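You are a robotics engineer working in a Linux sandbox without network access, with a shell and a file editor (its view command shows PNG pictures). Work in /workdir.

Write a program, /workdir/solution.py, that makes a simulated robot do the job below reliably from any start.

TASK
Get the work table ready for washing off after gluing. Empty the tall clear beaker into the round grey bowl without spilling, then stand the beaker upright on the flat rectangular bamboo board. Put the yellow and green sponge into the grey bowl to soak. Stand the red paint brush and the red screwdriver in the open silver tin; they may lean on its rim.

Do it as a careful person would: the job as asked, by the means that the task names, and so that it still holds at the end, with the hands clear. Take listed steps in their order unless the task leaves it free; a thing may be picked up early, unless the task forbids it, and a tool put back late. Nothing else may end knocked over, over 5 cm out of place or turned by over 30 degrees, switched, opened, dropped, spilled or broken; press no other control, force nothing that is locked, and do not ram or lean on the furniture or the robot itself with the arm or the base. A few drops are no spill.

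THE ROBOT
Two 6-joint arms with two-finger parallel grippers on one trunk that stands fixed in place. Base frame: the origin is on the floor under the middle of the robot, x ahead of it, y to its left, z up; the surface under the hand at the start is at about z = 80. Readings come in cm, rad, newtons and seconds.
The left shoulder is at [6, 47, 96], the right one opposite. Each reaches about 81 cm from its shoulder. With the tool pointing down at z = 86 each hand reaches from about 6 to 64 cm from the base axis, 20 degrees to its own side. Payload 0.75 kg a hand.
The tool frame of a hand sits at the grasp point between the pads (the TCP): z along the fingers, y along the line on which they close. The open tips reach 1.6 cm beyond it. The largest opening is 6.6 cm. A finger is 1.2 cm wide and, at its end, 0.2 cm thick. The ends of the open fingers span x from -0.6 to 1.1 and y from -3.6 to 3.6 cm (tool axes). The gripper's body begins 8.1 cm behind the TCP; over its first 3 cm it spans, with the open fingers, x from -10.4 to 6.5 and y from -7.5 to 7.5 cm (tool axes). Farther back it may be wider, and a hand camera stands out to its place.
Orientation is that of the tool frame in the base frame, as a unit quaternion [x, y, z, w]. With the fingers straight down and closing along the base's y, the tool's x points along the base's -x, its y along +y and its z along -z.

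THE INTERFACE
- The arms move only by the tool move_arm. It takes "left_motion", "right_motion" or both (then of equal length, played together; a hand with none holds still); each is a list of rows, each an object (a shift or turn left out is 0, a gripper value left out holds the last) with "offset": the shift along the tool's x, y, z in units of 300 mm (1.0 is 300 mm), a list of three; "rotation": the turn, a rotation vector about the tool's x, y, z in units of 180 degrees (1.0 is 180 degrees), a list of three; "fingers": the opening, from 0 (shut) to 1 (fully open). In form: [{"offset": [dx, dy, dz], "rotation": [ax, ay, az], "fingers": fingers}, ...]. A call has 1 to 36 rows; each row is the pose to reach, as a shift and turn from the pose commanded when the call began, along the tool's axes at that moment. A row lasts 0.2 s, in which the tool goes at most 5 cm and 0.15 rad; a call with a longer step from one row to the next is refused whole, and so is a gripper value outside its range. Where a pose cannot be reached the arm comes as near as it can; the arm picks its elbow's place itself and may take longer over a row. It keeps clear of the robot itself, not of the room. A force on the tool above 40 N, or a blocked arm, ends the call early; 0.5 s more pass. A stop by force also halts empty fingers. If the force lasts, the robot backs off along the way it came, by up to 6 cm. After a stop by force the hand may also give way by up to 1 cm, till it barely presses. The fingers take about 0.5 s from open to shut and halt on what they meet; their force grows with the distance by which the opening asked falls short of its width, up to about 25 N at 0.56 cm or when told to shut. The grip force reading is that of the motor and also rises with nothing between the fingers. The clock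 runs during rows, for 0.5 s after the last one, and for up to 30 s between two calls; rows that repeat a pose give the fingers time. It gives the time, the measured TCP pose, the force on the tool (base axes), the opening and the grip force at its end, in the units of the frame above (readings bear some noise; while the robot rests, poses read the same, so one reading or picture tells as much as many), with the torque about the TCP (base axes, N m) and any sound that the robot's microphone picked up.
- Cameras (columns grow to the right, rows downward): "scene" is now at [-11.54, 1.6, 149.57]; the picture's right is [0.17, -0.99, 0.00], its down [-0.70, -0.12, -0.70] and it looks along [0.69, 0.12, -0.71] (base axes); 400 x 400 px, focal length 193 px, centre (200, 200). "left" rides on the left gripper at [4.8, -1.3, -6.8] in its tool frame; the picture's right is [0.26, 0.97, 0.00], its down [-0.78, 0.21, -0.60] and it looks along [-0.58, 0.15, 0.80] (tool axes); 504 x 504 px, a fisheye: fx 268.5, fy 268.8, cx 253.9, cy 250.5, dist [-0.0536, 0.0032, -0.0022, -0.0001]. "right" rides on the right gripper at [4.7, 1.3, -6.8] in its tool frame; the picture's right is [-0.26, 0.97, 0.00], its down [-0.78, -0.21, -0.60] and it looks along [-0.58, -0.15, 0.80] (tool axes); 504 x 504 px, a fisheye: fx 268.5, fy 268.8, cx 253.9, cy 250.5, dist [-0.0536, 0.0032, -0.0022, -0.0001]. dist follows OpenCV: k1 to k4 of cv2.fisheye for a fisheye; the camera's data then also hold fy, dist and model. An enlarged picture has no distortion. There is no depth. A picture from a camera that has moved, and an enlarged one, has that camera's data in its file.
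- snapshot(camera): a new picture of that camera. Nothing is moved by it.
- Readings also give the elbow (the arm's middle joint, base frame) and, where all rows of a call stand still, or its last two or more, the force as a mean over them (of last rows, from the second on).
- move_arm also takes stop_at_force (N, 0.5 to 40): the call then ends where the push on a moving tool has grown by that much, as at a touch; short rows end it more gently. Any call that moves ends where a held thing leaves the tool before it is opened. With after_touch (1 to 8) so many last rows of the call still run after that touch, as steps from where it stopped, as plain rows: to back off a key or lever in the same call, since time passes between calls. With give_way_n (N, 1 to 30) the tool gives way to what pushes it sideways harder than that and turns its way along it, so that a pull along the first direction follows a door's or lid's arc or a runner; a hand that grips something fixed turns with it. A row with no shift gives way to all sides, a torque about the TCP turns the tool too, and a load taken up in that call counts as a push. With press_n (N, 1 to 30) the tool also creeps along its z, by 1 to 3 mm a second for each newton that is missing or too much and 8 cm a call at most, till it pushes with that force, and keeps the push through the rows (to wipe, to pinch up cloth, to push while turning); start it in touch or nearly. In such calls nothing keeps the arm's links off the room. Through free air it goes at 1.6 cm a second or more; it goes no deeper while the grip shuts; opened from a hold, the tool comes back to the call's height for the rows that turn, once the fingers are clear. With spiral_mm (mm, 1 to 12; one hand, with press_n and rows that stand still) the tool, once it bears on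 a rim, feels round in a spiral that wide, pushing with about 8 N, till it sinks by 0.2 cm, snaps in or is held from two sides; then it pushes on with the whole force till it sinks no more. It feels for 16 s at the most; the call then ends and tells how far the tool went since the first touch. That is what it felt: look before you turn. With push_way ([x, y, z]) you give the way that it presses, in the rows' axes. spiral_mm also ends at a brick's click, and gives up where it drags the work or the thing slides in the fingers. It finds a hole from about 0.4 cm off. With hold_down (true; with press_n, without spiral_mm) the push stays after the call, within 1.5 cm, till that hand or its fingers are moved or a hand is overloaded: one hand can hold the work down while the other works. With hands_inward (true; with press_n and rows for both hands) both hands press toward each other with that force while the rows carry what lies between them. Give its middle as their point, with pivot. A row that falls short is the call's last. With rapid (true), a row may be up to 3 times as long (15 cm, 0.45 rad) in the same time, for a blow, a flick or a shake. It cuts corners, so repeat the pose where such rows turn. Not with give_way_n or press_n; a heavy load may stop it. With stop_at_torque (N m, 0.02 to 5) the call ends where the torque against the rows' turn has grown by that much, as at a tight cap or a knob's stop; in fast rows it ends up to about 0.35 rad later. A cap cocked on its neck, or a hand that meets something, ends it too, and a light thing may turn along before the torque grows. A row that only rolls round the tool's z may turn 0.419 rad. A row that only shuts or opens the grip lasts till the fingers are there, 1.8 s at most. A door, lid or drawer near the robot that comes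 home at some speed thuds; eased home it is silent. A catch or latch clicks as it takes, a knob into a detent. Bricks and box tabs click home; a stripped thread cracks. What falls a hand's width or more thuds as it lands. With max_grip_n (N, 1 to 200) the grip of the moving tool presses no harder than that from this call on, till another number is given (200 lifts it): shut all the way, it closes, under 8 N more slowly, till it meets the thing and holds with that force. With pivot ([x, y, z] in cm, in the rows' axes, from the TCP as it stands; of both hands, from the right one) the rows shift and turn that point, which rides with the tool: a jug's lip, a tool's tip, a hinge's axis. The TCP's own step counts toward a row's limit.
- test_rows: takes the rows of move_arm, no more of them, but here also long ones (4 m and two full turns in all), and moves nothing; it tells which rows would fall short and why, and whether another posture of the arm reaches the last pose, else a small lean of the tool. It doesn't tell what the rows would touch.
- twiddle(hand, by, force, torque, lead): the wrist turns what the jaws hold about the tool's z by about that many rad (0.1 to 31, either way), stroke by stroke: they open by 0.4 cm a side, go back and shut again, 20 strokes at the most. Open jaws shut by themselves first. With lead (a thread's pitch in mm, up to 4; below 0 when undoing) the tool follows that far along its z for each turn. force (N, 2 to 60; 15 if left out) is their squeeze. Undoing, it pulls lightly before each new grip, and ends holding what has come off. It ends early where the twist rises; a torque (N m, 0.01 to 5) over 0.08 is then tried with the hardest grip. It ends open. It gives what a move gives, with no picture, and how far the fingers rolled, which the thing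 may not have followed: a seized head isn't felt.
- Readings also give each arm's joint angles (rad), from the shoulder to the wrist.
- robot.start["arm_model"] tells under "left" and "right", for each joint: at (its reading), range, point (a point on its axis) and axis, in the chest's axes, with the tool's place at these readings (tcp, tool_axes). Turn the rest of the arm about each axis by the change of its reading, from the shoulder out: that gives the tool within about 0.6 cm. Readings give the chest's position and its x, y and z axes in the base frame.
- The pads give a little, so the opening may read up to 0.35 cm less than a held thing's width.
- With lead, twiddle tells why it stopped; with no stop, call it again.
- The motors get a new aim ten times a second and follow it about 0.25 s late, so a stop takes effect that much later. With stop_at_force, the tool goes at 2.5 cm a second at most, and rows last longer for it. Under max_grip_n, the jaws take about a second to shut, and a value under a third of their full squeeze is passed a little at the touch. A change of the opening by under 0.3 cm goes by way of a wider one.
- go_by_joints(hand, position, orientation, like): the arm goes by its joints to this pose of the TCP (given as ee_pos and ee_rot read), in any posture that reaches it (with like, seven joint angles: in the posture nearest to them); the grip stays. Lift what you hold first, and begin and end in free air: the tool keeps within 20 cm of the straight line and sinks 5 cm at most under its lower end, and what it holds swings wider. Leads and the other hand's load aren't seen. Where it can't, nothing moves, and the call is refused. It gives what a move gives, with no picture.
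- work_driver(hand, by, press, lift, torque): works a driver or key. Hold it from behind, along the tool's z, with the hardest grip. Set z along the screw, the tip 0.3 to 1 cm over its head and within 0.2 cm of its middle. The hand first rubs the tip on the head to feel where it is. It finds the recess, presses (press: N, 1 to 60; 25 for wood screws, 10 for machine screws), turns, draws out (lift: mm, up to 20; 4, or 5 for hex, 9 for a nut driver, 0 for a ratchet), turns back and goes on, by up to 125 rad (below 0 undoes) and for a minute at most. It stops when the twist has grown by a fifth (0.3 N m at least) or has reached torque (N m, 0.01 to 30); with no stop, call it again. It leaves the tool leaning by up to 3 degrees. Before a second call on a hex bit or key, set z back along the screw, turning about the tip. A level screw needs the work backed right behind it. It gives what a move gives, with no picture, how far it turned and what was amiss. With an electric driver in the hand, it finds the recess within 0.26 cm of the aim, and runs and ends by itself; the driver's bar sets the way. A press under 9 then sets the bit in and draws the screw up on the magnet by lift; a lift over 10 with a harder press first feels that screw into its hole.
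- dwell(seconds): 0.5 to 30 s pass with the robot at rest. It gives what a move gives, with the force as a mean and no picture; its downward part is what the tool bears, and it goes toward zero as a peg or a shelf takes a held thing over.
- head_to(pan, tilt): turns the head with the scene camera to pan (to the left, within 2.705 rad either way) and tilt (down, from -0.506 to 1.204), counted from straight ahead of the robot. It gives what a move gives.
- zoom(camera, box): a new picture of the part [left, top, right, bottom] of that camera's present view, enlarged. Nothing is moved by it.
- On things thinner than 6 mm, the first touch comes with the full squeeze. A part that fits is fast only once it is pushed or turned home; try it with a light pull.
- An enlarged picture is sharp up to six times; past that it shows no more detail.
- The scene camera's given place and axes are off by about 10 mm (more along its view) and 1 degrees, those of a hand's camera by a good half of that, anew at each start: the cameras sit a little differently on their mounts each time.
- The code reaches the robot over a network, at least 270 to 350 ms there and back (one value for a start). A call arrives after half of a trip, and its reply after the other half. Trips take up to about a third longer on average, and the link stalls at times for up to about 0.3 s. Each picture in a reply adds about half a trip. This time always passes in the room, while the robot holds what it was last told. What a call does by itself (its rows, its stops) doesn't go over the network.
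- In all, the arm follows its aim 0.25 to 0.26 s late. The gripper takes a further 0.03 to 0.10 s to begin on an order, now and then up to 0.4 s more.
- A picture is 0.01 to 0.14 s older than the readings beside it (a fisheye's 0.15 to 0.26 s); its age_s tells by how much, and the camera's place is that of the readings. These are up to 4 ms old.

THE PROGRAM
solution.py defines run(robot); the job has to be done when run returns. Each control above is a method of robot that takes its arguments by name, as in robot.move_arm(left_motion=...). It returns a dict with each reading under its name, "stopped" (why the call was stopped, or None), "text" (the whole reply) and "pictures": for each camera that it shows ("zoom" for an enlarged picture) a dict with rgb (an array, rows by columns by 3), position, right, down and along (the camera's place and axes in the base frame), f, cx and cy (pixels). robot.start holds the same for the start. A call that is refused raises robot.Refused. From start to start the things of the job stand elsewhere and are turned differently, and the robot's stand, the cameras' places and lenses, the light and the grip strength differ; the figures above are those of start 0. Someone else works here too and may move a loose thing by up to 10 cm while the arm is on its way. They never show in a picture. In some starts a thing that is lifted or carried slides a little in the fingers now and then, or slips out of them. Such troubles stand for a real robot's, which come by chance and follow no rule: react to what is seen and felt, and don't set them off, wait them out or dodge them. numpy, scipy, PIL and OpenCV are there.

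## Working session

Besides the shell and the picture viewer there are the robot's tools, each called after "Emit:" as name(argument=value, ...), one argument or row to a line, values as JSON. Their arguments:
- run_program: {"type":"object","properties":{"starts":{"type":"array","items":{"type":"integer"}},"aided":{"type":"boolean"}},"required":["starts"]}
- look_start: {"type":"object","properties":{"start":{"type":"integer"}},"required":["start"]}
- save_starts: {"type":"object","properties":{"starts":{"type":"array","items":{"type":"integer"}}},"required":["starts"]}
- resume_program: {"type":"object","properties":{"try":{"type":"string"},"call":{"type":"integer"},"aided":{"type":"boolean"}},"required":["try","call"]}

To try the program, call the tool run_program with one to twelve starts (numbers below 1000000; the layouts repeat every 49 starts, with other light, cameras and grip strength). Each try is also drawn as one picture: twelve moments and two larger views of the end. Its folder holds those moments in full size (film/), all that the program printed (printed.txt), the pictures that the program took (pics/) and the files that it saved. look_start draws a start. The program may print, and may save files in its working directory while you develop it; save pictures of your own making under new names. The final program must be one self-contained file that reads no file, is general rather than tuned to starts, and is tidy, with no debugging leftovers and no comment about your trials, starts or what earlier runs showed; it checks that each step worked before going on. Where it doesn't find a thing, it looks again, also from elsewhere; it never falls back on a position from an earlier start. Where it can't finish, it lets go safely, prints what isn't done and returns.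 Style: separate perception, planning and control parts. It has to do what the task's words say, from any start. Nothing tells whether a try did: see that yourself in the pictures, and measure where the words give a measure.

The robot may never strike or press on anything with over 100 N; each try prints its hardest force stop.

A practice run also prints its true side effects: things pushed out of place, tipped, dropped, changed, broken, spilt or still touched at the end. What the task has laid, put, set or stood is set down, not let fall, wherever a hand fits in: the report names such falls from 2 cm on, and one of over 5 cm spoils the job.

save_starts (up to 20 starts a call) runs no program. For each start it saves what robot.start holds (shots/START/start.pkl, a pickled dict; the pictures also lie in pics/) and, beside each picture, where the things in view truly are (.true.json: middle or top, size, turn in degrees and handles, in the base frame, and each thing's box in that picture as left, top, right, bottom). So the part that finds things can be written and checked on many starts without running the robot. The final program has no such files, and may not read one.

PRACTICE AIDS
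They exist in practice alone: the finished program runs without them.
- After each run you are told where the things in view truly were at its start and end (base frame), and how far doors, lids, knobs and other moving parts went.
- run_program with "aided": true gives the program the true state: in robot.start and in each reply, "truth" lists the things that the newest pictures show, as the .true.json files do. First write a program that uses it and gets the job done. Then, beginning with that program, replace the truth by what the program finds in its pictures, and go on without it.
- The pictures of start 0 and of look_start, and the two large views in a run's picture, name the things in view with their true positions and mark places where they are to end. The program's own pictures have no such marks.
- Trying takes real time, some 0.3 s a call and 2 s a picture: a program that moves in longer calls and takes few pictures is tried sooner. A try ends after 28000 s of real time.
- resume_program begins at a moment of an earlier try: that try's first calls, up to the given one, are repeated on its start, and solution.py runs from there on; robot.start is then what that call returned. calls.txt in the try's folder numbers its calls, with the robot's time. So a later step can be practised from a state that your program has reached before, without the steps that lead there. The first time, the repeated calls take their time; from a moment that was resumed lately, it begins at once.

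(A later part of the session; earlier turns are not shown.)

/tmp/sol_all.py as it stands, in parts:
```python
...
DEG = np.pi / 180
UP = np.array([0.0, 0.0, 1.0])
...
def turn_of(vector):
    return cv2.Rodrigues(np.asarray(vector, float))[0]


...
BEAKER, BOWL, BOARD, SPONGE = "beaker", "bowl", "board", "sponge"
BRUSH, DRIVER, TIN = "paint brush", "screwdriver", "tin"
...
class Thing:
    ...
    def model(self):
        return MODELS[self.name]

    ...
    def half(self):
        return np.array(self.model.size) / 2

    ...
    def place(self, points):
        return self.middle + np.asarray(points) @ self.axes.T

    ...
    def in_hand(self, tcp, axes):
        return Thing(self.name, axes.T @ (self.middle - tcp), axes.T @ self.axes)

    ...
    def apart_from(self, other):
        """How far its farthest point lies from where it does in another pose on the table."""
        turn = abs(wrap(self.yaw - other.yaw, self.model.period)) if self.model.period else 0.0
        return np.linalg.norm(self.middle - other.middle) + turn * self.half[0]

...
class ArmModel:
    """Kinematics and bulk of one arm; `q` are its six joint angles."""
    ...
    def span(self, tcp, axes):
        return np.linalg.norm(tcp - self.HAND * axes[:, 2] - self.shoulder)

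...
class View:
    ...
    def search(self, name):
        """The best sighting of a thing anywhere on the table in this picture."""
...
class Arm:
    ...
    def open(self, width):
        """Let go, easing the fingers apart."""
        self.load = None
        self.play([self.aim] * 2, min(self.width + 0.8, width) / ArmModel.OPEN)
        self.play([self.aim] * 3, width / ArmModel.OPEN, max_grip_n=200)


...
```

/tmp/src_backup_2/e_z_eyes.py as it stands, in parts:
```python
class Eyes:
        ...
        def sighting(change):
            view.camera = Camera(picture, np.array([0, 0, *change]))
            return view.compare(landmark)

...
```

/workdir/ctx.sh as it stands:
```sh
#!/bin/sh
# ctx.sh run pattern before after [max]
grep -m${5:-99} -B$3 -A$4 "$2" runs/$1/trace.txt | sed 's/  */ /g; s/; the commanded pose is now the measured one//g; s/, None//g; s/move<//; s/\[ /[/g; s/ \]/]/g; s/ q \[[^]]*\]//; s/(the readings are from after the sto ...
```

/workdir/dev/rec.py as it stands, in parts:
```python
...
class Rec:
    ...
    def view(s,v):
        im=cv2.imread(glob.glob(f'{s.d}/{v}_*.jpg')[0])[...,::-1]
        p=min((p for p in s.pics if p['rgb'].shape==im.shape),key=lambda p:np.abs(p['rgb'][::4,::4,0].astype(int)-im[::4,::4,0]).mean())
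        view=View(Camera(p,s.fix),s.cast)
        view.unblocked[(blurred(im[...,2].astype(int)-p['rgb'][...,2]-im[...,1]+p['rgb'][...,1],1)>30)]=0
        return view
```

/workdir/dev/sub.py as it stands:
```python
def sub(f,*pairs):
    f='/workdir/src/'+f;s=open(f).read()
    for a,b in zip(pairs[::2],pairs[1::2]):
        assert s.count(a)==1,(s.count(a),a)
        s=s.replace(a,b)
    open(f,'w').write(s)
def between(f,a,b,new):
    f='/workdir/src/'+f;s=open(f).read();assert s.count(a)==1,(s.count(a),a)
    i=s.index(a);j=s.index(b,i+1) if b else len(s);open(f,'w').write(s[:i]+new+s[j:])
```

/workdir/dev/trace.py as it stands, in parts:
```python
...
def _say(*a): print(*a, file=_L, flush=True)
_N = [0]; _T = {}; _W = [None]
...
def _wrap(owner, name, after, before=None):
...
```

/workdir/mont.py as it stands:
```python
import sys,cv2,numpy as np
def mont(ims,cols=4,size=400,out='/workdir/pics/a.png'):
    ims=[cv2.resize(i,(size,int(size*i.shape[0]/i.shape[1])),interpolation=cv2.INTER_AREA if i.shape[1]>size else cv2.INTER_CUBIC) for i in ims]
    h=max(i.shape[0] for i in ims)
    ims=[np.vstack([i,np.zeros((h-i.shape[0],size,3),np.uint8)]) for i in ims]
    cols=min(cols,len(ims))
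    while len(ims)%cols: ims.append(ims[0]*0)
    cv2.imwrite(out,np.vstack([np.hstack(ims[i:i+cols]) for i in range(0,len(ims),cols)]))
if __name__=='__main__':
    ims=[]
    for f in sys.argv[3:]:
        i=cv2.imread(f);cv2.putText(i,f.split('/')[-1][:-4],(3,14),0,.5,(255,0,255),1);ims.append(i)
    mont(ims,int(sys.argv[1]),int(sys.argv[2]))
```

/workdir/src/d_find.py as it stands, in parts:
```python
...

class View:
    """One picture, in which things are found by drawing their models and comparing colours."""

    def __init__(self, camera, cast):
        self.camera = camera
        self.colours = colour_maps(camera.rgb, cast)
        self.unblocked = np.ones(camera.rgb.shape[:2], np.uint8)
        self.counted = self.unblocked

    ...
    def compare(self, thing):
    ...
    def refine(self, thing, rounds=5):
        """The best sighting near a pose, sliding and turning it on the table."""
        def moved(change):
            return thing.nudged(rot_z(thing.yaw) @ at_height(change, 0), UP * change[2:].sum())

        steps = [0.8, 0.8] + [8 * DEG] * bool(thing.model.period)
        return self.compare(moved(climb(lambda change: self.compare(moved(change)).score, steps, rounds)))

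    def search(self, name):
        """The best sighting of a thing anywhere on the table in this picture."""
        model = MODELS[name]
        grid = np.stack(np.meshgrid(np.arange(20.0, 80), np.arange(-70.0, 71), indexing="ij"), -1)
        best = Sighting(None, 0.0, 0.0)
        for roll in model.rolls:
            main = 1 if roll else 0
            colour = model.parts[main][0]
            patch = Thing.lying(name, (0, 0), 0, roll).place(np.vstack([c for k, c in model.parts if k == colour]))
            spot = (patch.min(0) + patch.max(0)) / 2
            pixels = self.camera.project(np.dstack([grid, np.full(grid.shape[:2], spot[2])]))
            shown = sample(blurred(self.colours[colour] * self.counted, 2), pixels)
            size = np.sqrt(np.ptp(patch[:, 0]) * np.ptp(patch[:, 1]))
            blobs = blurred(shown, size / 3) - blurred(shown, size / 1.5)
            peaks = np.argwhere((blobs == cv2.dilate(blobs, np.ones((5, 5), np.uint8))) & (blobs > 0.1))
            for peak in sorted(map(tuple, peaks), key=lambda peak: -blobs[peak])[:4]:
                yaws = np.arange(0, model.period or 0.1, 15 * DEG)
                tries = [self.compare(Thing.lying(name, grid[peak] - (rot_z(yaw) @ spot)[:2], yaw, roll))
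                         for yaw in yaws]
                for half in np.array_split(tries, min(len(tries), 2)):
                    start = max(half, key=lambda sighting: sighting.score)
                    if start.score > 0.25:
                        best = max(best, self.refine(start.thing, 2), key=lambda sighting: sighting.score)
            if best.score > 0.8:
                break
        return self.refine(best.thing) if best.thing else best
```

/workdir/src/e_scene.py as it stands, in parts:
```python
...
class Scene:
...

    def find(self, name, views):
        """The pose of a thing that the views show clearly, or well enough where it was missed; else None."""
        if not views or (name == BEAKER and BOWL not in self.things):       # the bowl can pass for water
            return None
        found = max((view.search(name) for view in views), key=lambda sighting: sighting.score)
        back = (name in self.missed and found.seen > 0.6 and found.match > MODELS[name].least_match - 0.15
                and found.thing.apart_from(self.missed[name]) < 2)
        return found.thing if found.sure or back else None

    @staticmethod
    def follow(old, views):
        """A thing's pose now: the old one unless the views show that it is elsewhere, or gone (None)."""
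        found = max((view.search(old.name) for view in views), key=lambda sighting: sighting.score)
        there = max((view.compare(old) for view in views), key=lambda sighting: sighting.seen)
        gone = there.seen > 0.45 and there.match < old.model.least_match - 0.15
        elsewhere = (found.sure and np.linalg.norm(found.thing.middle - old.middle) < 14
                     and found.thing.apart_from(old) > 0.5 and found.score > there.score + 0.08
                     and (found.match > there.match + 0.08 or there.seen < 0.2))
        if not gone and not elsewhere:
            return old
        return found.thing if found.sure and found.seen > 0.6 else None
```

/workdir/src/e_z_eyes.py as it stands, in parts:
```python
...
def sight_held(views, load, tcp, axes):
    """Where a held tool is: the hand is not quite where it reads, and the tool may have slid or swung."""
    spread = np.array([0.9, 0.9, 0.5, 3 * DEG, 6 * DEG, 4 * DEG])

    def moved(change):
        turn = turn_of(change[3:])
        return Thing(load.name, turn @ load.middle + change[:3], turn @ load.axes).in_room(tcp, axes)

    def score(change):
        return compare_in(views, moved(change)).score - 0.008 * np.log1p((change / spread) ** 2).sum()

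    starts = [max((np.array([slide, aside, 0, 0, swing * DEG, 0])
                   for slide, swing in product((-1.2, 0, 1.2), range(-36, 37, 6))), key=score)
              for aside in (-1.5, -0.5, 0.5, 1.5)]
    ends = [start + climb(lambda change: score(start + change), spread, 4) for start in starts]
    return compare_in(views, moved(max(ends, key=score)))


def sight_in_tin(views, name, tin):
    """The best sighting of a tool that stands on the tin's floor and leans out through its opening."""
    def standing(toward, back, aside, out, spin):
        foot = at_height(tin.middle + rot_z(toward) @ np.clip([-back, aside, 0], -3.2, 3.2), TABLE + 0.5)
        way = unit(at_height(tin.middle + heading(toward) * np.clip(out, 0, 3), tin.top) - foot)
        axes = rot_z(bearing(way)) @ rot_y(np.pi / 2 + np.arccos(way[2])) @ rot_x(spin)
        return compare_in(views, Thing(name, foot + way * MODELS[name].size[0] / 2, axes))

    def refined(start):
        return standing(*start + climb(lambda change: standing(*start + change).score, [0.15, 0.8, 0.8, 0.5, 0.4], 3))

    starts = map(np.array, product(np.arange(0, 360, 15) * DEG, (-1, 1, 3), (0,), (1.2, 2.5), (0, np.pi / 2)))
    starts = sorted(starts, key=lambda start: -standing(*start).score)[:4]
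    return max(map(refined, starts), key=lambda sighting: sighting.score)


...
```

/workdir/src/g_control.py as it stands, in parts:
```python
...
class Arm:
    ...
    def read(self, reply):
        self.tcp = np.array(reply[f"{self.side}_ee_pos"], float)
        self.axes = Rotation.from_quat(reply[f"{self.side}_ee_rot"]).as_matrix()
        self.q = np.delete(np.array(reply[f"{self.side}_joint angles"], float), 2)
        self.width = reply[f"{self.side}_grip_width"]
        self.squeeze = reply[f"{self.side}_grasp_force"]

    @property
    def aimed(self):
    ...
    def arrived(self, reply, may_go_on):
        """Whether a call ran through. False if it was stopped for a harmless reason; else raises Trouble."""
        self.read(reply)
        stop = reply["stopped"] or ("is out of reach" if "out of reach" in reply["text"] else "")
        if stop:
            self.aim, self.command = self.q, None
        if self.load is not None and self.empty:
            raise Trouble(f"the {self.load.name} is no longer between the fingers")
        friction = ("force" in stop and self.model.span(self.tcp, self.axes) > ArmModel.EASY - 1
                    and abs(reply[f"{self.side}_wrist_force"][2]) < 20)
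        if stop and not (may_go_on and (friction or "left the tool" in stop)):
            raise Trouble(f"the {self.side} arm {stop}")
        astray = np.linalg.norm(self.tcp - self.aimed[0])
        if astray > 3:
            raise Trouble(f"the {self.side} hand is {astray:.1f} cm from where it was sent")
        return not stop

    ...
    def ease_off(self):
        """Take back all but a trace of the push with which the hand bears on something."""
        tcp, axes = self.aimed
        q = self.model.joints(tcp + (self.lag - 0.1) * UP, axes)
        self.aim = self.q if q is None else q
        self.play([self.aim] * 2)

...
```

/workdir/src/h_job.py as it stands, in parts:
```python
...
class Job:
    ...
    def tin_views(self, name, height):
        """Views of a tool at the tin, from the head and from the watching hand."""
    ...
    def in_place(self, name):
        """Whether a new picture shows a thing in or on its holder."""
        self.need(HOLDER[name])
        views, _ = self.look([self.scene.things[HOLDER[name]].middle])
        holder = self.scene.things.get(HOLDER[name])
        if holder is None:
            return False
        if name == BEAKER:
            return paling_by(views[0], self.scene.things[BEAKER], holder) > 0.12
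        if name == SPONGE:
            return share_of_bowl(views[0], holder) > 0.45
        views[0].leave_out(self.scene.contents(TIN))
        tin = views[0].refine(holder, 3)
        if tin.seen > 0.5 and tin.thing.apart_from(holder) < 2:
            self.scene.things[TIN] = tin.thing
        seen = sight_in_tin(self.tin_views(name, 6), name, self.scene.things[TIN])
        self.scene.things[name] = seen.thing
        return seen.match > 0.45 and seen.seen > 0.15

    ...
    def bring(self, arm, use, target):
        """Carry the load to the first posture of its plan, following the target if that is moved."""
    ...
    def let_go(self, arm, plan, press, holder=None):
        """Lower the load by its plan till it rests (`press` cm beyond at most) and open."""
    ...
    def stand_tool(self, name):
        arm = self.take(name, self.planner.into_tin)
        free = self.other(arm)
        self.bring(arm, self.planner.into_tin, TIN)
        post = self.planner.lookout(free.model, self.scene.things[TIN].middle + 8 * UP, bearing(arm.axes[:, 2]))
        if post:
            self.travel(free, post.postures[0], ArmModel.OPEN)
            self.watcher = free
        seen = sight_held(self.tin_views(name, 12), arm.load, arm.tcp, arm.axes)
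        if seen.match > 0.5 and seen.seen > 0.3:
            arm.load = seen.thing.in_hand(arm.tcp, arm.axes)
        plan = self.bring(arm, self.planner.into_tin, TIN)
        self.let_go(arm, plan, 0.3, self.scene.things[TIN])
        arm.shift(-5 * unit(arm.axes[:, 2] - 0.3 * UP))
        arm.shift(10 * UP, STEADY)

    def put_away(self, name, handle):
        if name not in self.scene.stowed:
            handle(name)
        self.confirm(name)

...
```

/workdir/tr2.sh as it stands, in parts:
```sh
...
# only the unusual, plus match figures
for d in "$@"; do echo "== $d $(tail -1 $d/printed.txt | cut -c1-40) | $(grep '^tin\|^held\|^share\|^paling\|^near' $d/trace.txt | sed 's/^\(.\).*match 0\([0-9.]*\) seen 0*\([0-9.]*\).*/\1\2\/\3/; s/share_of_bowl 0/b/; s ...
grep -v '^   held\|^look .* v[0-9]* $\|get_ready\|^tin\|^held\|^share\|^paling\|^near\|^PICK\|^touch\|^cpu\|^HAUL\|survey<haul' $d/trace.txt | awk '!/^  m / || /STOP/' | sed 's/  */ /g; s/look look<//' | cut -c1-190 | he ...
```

View /workdir/pics/a.png

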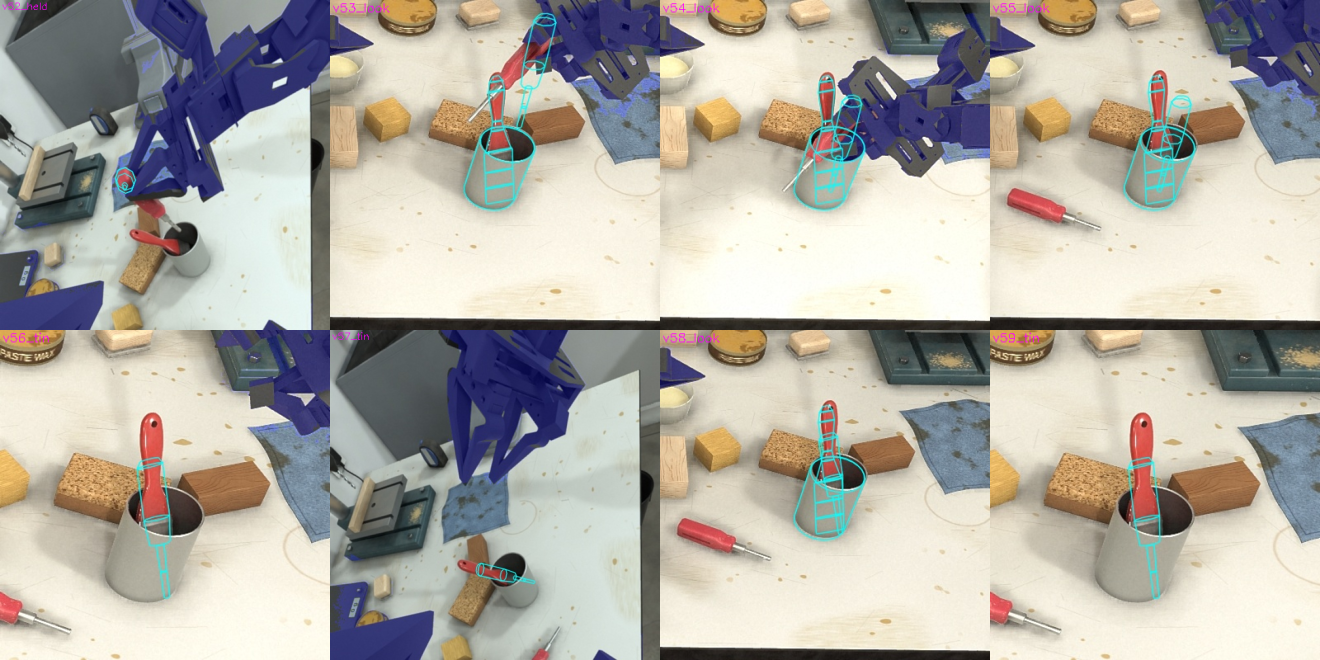

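```bash
cd /workdir; python3 - <<'EOF'
import glob,re,numpy as np
rows=[]
for f in sorted(glob.glob('runs/0[2-4]*/trace.txt')):
    if f[5:8]<'024': continue
    for l in open(f):
        m=re.match(r"held (\[.*?\]) (.*?) match (\S+) seen (\S+) .*tilt (\d+).*array\(\[(.*?)\]\)",l)
        if m: rows.append((np.linalg.norm(eval(m[6])),f[5:-10],m[1],m[2],m[3],m[4],m[5],m[6]))
rows.sort(); print(len(rows), np.percentile([r[0] for r in rows],[10,50,75,90]).round(1))
for r in rows[-12:]: print('%.1f'%r[0],*r[1:])
print(sorted(float(r[4]) for r in rows)[:15])
EOF
d=runs/044_start2043; grep "^held\|^tin" $d/trace.txt | tail -4 | cut -c1-200; python3 mont.py 4 380 $d/v5[12]_* $d/v7[45]_* $d/v8[3-8]_tin*
```

```text
76 [0.6 1.  1.4 1.8]
1.6 028_start248 ['v23', 'v24'] paint brush 0.74 0.66 13  0.64, -1.47, -0.3 
1.6 028_start258 ['v24', 'v25'] paint brush 0.71 0.66 8  1.14,  1.16, -0.16
1.7 044_start2032 ['v26', 'v27'] paint brush 0.58 0.78 14 -0.65, -0.2 , -1.6 
1.8 044_start2039 ['v25', 'v26'] paint brush 0.66 0.93 11 -1.12,  1.38,  0.21
1.9 029_start315 ['v25', 'v26'] paint brush 0.81 0.66 11  1.11, -1.52,  0.12
2.0 044_start2043 ['v40', 'v41'] paint brush 0.64 0.84 11 -0.5 ,  1.82, -0.54
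2.1 044_start2033 ['v25', 'v26'] paint brush 0.70 0.67 13  0.97, -1.82, -0.51
2.4 044_start2038 ['v62', 'v63'] screwdriver 0.86 0.69 11  0.48, -2.07,  1.06
2.8 044_start2039 ['v36', 'v37'] screwdriver 0.69 0.74 3  0.2 ,  2.66, -0.77
2.8 044_start2038 ['v51', 'v52'] paint brush 0.80 0.66 10  1.09, -2.63,  0.02
3.2 044_start2032 ['v37', 'v38'] screwdriver 0.73 0.77 3  2.18,  2.06, -0.98
11.1 044_start2043 ['v51', 'v52'] screwdriver 0.94 0.59 54  8.14, -5.6 ,  5.1 
[0.57, 0.58, 0.64, 0.64, 0.66, 0.67, 0.67, 0.68, 0.69, 0.69, 0.7, 0.7, 0.7, 0.71, 0.71]
tin ['v62'] screwdriver match 0.28 seen 0.06 [ 57.4 -31.2  86.4] tilt 29  
held ['v71', 'v72'] screwdriver match 0.57 seen 0.56 [ 57.4 -30.   97.9] tilt 12 ('tip shift', array([-0.88,  1.16, -0.62])) 
tin ['v76', 'v77'] screwdriver match 0.80 seen 0.13 [ 57.6 -30.9  86.6] tilt 24  
tin ['v84'] screwdriver match 0.75 seen 0.11 [ 58.8 -30.6  86.8] tilt 20  
```

View /workdir/pics/a.png

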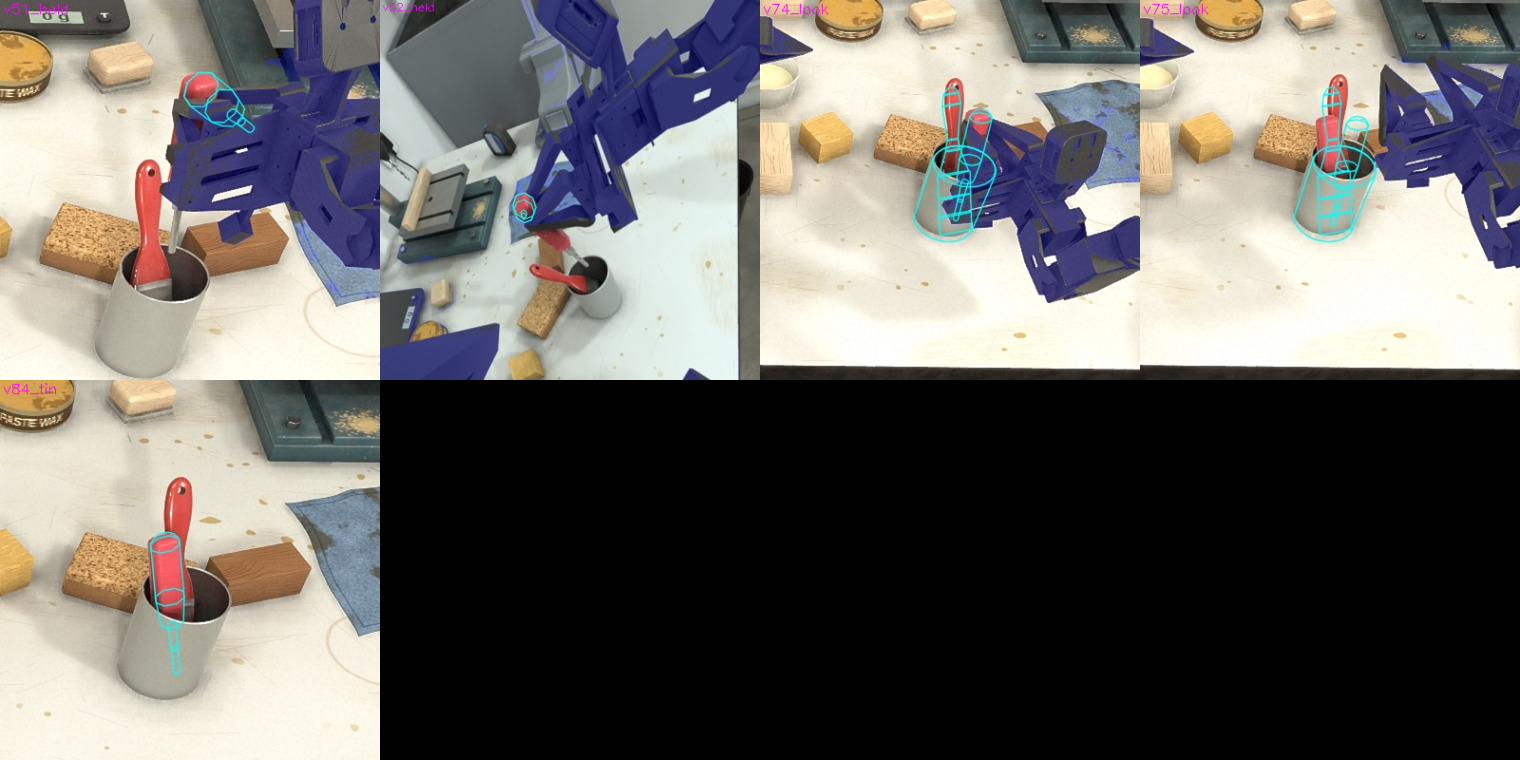

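```bash
cd /workdir; python3 mont.py 4 370 runs/044_start2032/v3[78]_* runs/044_start2039/v3[67]_* runs/044_start2038/v5[12]_* runs/044_start2038/v6[23]_*
```

```text
(no output)
```

View /workdir/pics/a.png

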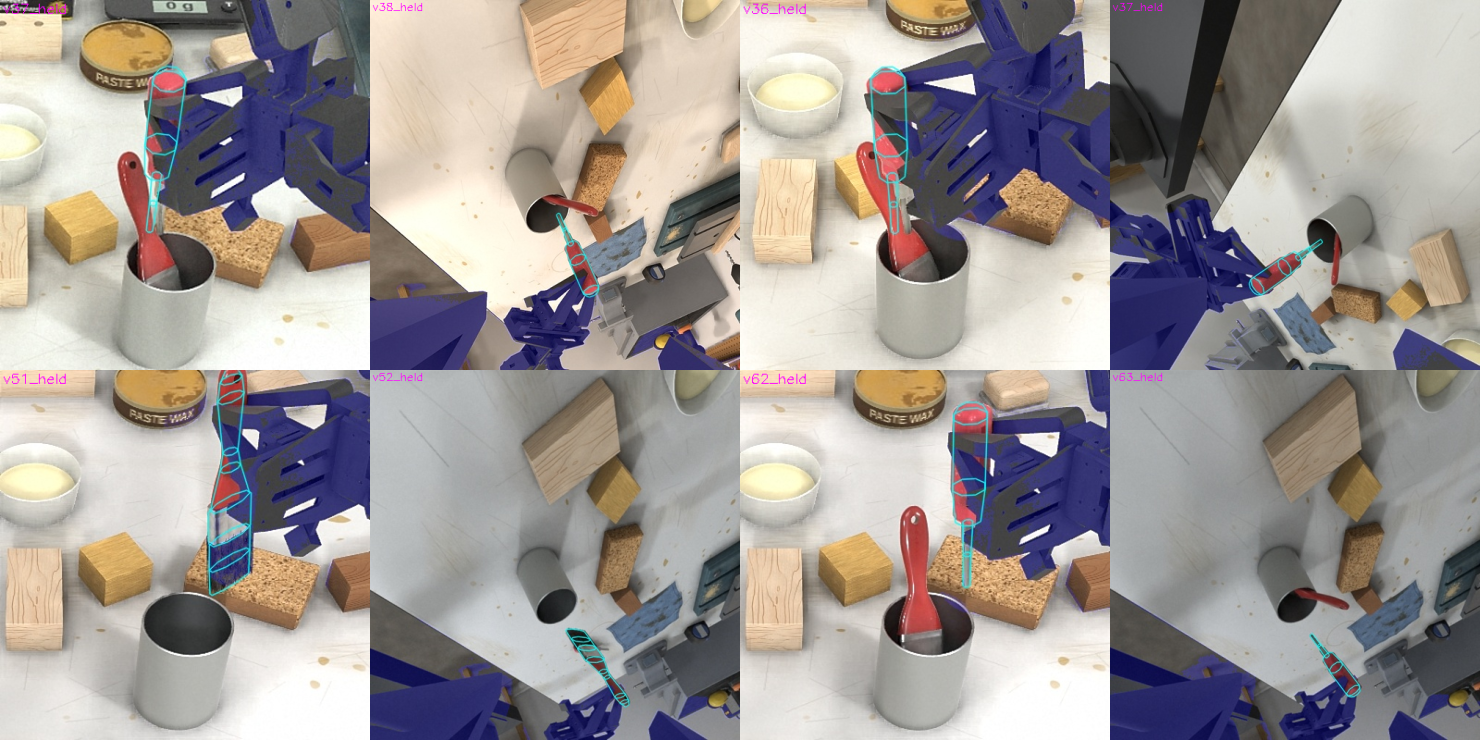

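```bash
cd /workdir; grep -n "^tin\|^held\|tin'" runs/044_start312/trace.txt | cut -c1-170 | head; python3 mont.py 4 370 runs/044_start312/v6[4-7]_* runs/044_start2038/v2[6-8]_* runs/044_start2038/v49_*; W=170 ./ctx.sh 044_start2038 STOP 9 0 1;  awk '/^PICK paint/{c++} c==5' runs/044_start2038/trace.txt | sed 's/  */ /g' | cut -c1-140 | sed -n '1p;6,18p'; grep "^PICK" runs/044_start2038/trace.txt
```

```text
1:look look<survey<get_ready v01 [('screwdriver', [45.9, -25.7, 81.1], 101), ('paint brush', [36.3, -4.9, 80.6], -3), ('sponge', [40.6, 4.5, 81.6], 47), ('tin', [52.8, -1
127:held ['v63', 'v64'] paint brush match 0.71 seen 0.83 [ 53.  -10.8  99.8] tilt 6 ('tip shift', array([-0.28,  0.57, -0.1 ])) 
150:look look<in_place<confirm v67 [('tin', None)]
163:look search_by_hand<need<in_place v88 [('tin', [64.0, 21.2, 84.2], 0)]
168:tin ['v94'] paint brush match 0.25 seen 0.73 [66.3 20.6 88.1] tilt 23  
170:tin ['v96'] paint brush match 0.25 seen 0.73 [66.3 20.6 88.1] tilt 23  
 m r 187.2 shift<pick_up [34.1 -31. 82.9] err [-0.06 -0.01 -0.15] F [4. 0. 6.] w 4.41 0.1 sp 33.2 
look look<stayed<pick_up v28 
 m r 189.3 shift<touch_down [34.1 -31. 82.6] err [-0.09 -0.01 -0.23] F [4. 2. 6.] w 4.41 0.0 sp 33.1 
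 m r 190.7 shift<touch_down [34.1 -31. 82.3] err [-0.1 -0.01 -0.2] F [3. 1. 5.] w 4.41 0.0 sp 33.1 
 m r 192.0 shift<touch_down [34.1 -31. 82.] err [-0.13 -0.05 -0.16] F [3. 2. 6.] w 4.41 0.2 sp 33.0 
 m r 193.3 shift<touch_down [34.1 -31. 81.7] err [-0.09 0. -0.1] F [5. 0. 10.] w 4.41 0.4 sp 32.9 
 m r 194.5 shift<touch_down [34.1 -31. 81.4] err [-0.05 0.01 0.2] F [2. -0. 21.] w 4.47 2.8 sp 32.9 
 m r 195.8 ease_off<touch_down<pick_up [34.1 -31. 81.5] err [-0.05 0.01 0.09] F [1. -1. 19.] w 4.45 1.7 sp 32.9 
touch 81.59 None
 m r 196.9 grip<pick_up<take [34.1 -31. 81.5] err [-0.42 -0.25 0.06] F [-3. -1. -2.] w 2.58 1.6 sp 32.7 STOP stopped in row 1 (right hand): the force on the tool passed 
PICK paint brush right cost 0.2 lean [ 0. -0.]
 m r 293.3 move<shift<pick_up [ 33.5 -31.9 82.9] err [-0.12 0.11 -0.24] F [3. 2. 7.] w 4.41 0.1 sp 32.1 
look look<stayed<pick_up v49 
 m r 295.3 move<shift<touch_down [ 33.5 -31.9 82.6] err [-0.12 0.13 -0.21] F [3. 1. 7.] w 4.41 0.1 sp 32.1 
 m r 296.5 move<shift<touch_down [ 33.5 -31.9 82.3] err [-0.18 0.09 -0.21] F [3. 2. 6.] w 4.41 0.1 sp 31.9 
 m r 297.8 move<shift<touch_down [ 33.5 -31.9 82. ] err [-0.17 0.09 -0.18] F [4. 1. 6.] w 4.41 0.3 sp 31.9 
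 m r 299.1 move<shift<touch_down [ 33.5 -31.9 81.7] err [-0.15 0.08 -0.08] F [ 6. 3. 11.] w 4.41 0.7 sp 31.8 
 m r 300.3 move<shift<touch_down [ 33.5 -31.9 81.4] err [-0.12 0.09 0.21] F [ 2. 1. 21.] w 4.45 2.1 sp 31.8 
 m r 301.6 ease_off<touch_down<pick_up [ 33.5 -31.9 81.5] err [-0.13 0.08 0.1 ] F [ 1. 1. 18.] w 4.43 1.5 sp 31.8 
touch 81.61 None
 m r 303.6 grip<pick_up<take [ 33.5 -31.9 81.5] err [-0.41 -0.25 0.06] F [-8. -6. 21.] w 2.21 33.1 sp 31.6 
 m r 304.9 grip<pick_up<take [ 33.5 -31.9 81.5] err [-0.41 -0.25 0.06] F [-7. -6. 21.] w 2.21 33.6 sp 31.6 
 m r 307.2 move<shift<pick_up [ 33.5 -31.9 85. ] err [0.07 0.25 0.17] F [-1. -2. -9.] w 2.18 33.3 sp 32.8 
 m r 309.3 move<pick_up<take [ 33.5 -31.9 92.7] err [-0.01 0.32 0.24] F [ -2. -1. -10.] w 2.18 32.7 sp 35.6 
PICK beaker left cost 0.0 lean [ 0. -0.]
PICK sponge left cost 1.4 lean [-6. -0.]
PICK paint brush right cost 0.1 lean [0. 0.]
PICK paint brush right cost 0.2 lean [ 0. -0.]
PICK paint brush right cost 0.2 lean [ 0. -0.]
PICK paint brush right cost 0.2 lean [-0.  0.]
PICK paint brush right cost 0.2 lean [ 0. -0.]
PICK screwdriver right cost 0.2 lean [ 0. -0.]
```

View /workdir/pics/a.png

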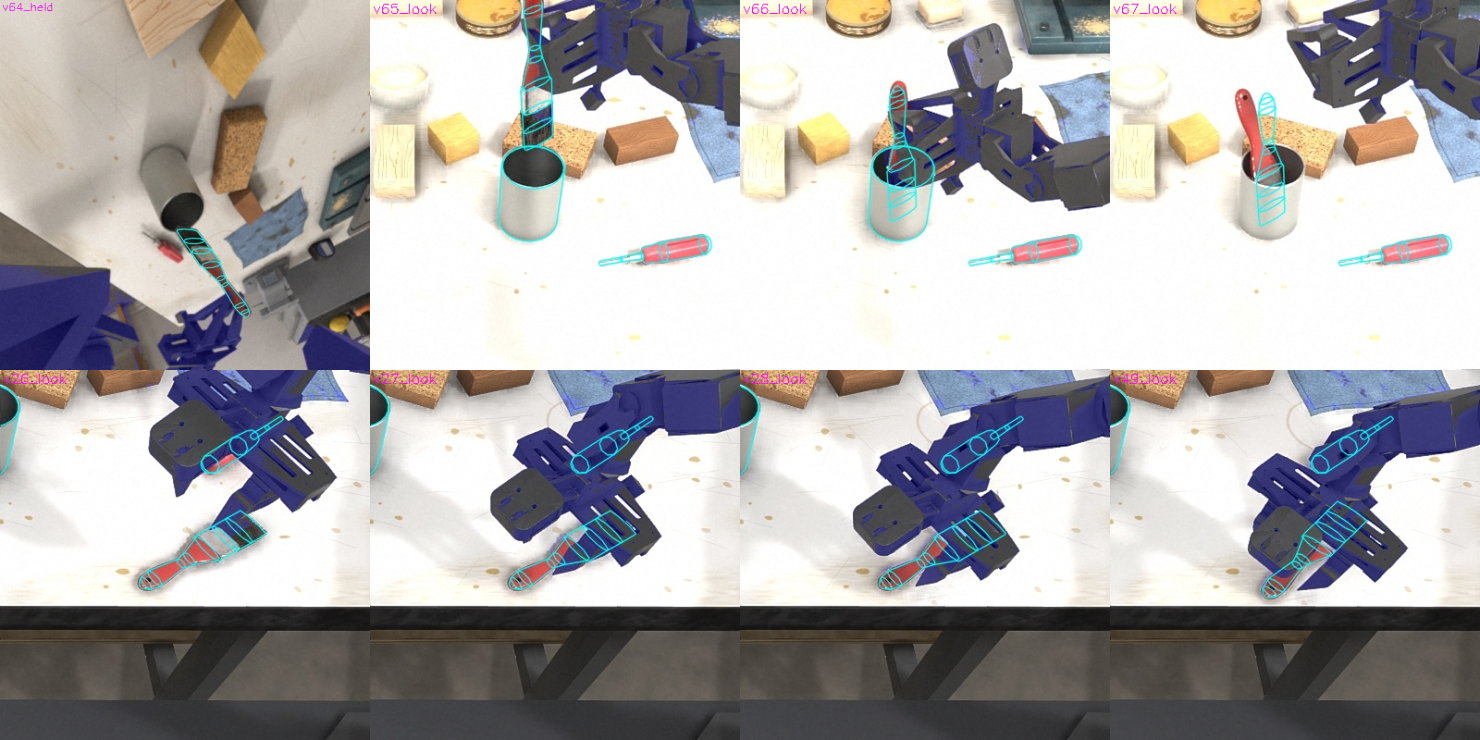

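```bash
cd /workdir; cat > dev/t23.py <<'EOF'
import glob,re,sys,numpy as np
def P(l):
    m=re.search(r"\[(.*?)\] err \[(.*?)\] F \[(.*?)\] w (\S+) (\S+) sp (\S+)",l); f=lambda s:list(map(float,s.split()))
    return dict(z=f(m[1])[2],lag=f(m[2])[2],F=f(m[3])[2],w=float(m[4]),sp=float(m[6]))
rows=[]
for f in sorted(glob.glob('runs/0*/trace.txt')):
    if f[5:8]<sys.argv[1]: continue
    L=[l for l in open(f) if l.startswith(('  m','PICK'))]
    for i,l in enumerate(L):
        if l.startswith('PICK'): n=l[5]
        if 'ease_off<touch_down<pick_up' in l:
            a=[P(x) for x in L[i-4:i+2]]
            rows.append((a[4]['sp'],f[5:8]+f[14:-10],n,'lag',*['%.2f'%x['lag'] for x in a[:5]],'F',*['%d'%x['F'] for x in a],'w',a[5]['w'],'STOP' if 'STOP' in L[i+1] else ''))
for r in sorted(rows)[::int(sys.argv[2])]: print(*r)
EOF
python3 dev/t23.py 029 2; python3 dev/t23.py 029 1 | grep "029314"
```

```text
31.8 0442038 p lag -0.21 -0.18 -0.08 0.21 0.10 F 6 6 11 21 18 21 w 2.21 
32.5 0442038 p lag -0.18 -0.14 -0.08 0.22 0.09 F 6 6 10 20 19 4 w 2.21 STOP
36.2 029313 p lag -0.19 -0.20 -0.03 0.26 -0.04 F 8 6 12 19 -1 0 w 1.99 
40.8 029295 p lag -0.21 -0.20 -0.13 0.16 0.03 F 6 6 9 17 -3 0 w 2.22 
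41.3 029295 s lag -0.23 -0.20 -0.04 0.26 0.04 F 6 6 10 17 -1 0 w 2.14 
41.9 0442039 p lag -0.19 -0.18 0.11 0.40 0.10 F 7 9 12 17 12 11 w 2.03 
43.4 0442032 p lag -0.32 -0.22 0.04 0.33 0.10 F 4 6 13 16 11 11 w 2.14 
45.1 0442035 p lag -0.15 -0.15 -0.09 0.20 0.10 F 5 5 9 14 14 10 w 2.07 
45.4 0361013 s lag -0.17 -0.10 -0.07 0.22 0.01 F 6 6 8 10 -1 0 w 2.09 
45.4 0421013 s lag -0.09 -0.09 0.20 0.48 0.11 F 6 9 14 19 14 12 w 2.09 
46.3 029306 s lag -0.23 -0.14 0.07 0.36 0.09 F 6 7 11 13 -2 0 w 2.17 
46.6 029316 s lag -0.11 -0.22 -0.04 0.24 0.19 F 6 5 9 12 -4 -1 w 2.14 
46.9 0442039 s lag -0.20 -0.19 0.09 0.38 0.10 F 6 8 12 16 13 10 w 2.12 
47.2 029314 s lag -0.25 -0.11 -0.07 0.23 -0.01 F 5 5 9 10 -3 0 w 2.1 
47.7 0361016 s lag -0.13 -0.07 0.23 0.53 0.04 F 4 8 11 15 -3 0 w 2.13 
48.3 029313 s lag -0.24 -0.06 -0.08 0.20 0.03 F 6 5 7 14 -3 1 w 2.11 
49.4 029294 s lag -0.05 -0.03 0.25 0.53 0.07 F 6 8 11 15 -3 0 w 2.13 
49.7 029305 p lag -0.19 -0.23 -0.01 0.27 0.05 F 5 5 9 15 2 0 w 2.03 
49.8 029310 s lag -0.22 -0.23 -0.05 0.23 0.09 F 5 5 10 15 0 0 w 2.11 
50.0 0442037 p lag -0.08 -0.06 0.17 0.46 0.10 F 6 6 12 15 12 13 w 3.1 
50.8 0361016 p lag -0.06 -0.19 0.02 0.31 0.04 F 5 5 8 13 0 0 w 2.02 
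51.4 029308 p lag -0.11 -0.12 0.00 0.29 0.27 F 5 5 10 14 -2 0 w 2.07 
52.1 0442035 s lag -0.17 -0.24 -0.11 0.18 0.10 F 6 6 9 11 11 11 w 2.1 
52.4 0361071 s lag -0.08 -0.12 -0.05 0.24 0.11 F 6 6 8 13 -2 0 w 2.12 
53.3 029316 p lag -0.14 0.04 0.10 0.39 0.04 F 5 6 9 14 2 0 w 2.07 
54.0 029315 p lag -0.22 -0.09 -0.06 0.24 0.10 F 4 5 5 9 -2 -1 w 2.05 
54.3 03641 p lag -0.09 -0.04 0.00 0.30 0.08 F 6 6 9 10 -5 0 w 2.07 
54.5 0421013 p lag -0.12 -0.10 0.01 0.30 0.10 F 6 5 7 10 9 8 w 2.15 
54.7 0361098 p lag -0.13 -0.07 0.19 0.50 -0.04 F 5 5 14 14 -2 0 w 2.21 
55.3 029306 p lag -0.05 -0.15 0.14 0.43 0.25 F 6 7 8 12 -2 0 w 2.2 
55.3 0442041 p lag -0.27 -0.20 -0.11 0.14 0.07 F 4 6 6 11 10 9 w 2.09 
47.2 029314 s lag -0.25 -0.11 -0.07 0.23 -0.01 F 5 5 9 10 -3 0 w 2.1 
55.3 029314 p lag -0.15 -0.11 0.15 0.44 0.08 F 5 6 9 12 -3 0 w 2.06 
56.3 029314 p lag -0.14 -0.06 0.01 0.31 0.03 F 5 5 6 9 -3 -1 w 0.0 
```

```bash
cd /workdir/dev && python3 - <<'EOF'
from sub import *
sub('g_control.py','''        self.squeeze = reply[f"{self.side}_grasp_force"]
''','''        self.squeeze = reply[f"{self.side}_grasp_force"]
        self.upthrust = reply[f"{self.side}_wrist_force"][2]
''','''        friction = ("force" in stop and self.model.span(self.tcp, self.axes) > ArmModel.EASY - 1
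                    and abs(reply[f"{self.side}_wrist_force"][2]) < 20)
''','''        stretched = self.model.span(self.tcp, self.axes) > ArmModel.EASY - 1
        friction = "force" in stop and stretched and abs(self.upthrust) < 20
''','''        """Take back all but a trace of the push with which the hand bears on something."""''',
'''        """Take back the push with which the hand bears on something; of a light push a trace is left."""''',
'(self.lag - 0.1) * UP','(self.lag - 0.1 * (self.upthrust < 15)) * UP')
sub('e_z_eyes.py','''    spread = np.array([0.9, 0.9, 0.5, 3 * DEG, 6 * DEG, 4 * DEG])
''','''    spread = np.array([0.9, 0.9, 0.5, 3 * DEG, 6 * DEG, 4 * DEG])
    limit = spread * [3.5, 3.5, 3.5, 3, 7, 3]
''','''    def moved(change):
        turn = turn_of(change[3:])
''','''    def moved(change):
        change = np.clip(change, -limit, limit)
        turn = turn_of(change[3:])
''')
between('e_scene.py','    def find(self','    @staticmethod\n    def follow','''    def find(self, name, views):
        """The pose of a thing that the views show clearly, or well enough where it was missed; else None."""
        if not views or (name == BEAKER and BOWL not in self.things):       # the bowl can pass for water
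            return None
        found = best_of(view.search(name) for view in views)
        if found.sure or name not in self.missed:
            return found.thing if found.sure else None
        back = best_of(view.refine(self.missed[name], 3) for view in views)
        return back.thing if min(back.match, back.seen) > 0.42 and back.thing.apart_from(self.missed[name]) < 2 else None

''')
sub('e_scene.py','found = max((view.search(old.name) for view in views), key=lambda sighting: sighting.score)','found = best_of(view.search(old.name) for view in views)')
sub('d_find.py','''class View:''','''def best_of(sightings):
    return max(sightings, key=lambda sighting: sighting.score)


class View:''','start = max(half, key=lambda sighting: sighting.score)','start = best_of(half)',
'best = max(best, self.refine(start.thing, 2), key=lambda sighting: sighting.score)','best = best_of([best, self.refine(start.thing, 2)])')
sub('e_z_eyes.py','return max(map(refined, starts), key=lambda sighting: sighting.score)','return best_of(map(refined, starts))')
sub('h_job.py','return seen.match > 0.45 and seen.seen > 0.15','return seen.match > 0.45 and seen.match * seen.seen > 0.065')
between('h_job.py','        seen = sight_held(','        self.let_go(arm, plan, 0.3','''        plan = self.aim_tool(arm)
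''')
sub('h_job.py','''    def put_away(self''','''    def aim_tool(self, arm):
        """See how a tool truly hangs and bring it over the tin, looking again after a large correction."""
        gripped = arm.load
        nose = [gripped.half[0], 0, 0]
        for _ in range(3):
            before = arm.load.place(nose)
            seen = sight_held(self.tin_views(gripped.name, 12), gripped, arm.tcp, arm.axes)
            if seen.match > 0.5 and seen.seen > 0.3:
                arm.load = seen.thing.in_hand(arm.tcp, arm.axes)
            plan = self.bring(arm, self.planner.into_tin, TIN)
            if np.linalg.norm(arm.load.place(nose) - before) < 2:
                break
        return plan

    def put_away(self''')
EOF
cd ..; cat >> dev/trace.py <<'EOF'
import pickle as _pk, gzip as _gz
_wrap(View, "__init__", lambda r, s, camera, cast: setattr(s, "cast", cast))
def _dump(tag, views, **k):
    k = {n: (v.name, v.middle, v.axes) if isinstance(v, Thing) else v for n, v in k.items()}
    _pk.dump(dict(k, truth=dict(_T), views=[(v.camera.__dict__, v.cast, v.unblocked, v.counted) for v in views]), _gz.open("d%02d_%s.pkz" % (_N[0], tag), "wb", 1))
_wrap(globals(), "sight_held", lambda r, views, load, tcp, axes: _dump("held", views, load=load, tcp=tcp, axes=axes))
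_wrap(globals(), "sight_in_tin", lambda r, views, name, tin: _dump("tin", views, name=name, tin=tin))
def _found(r, s, name, views):
    if r is not None and (len(views) == 1 or name in s.missed): _say("found", name, "%.2f %.2f" % max((t.match, t.seen) for t in [best_of(v.compare(r) for v in views)]))
_wrap(Scene, "find", _found)
EOF
sed -i 's/s\/share_of_bowl 0\/b\//s\/share_of_bowl 0*\/b\//' tr2.sh; ./build.sh
```

```text
1859 solution.py
```

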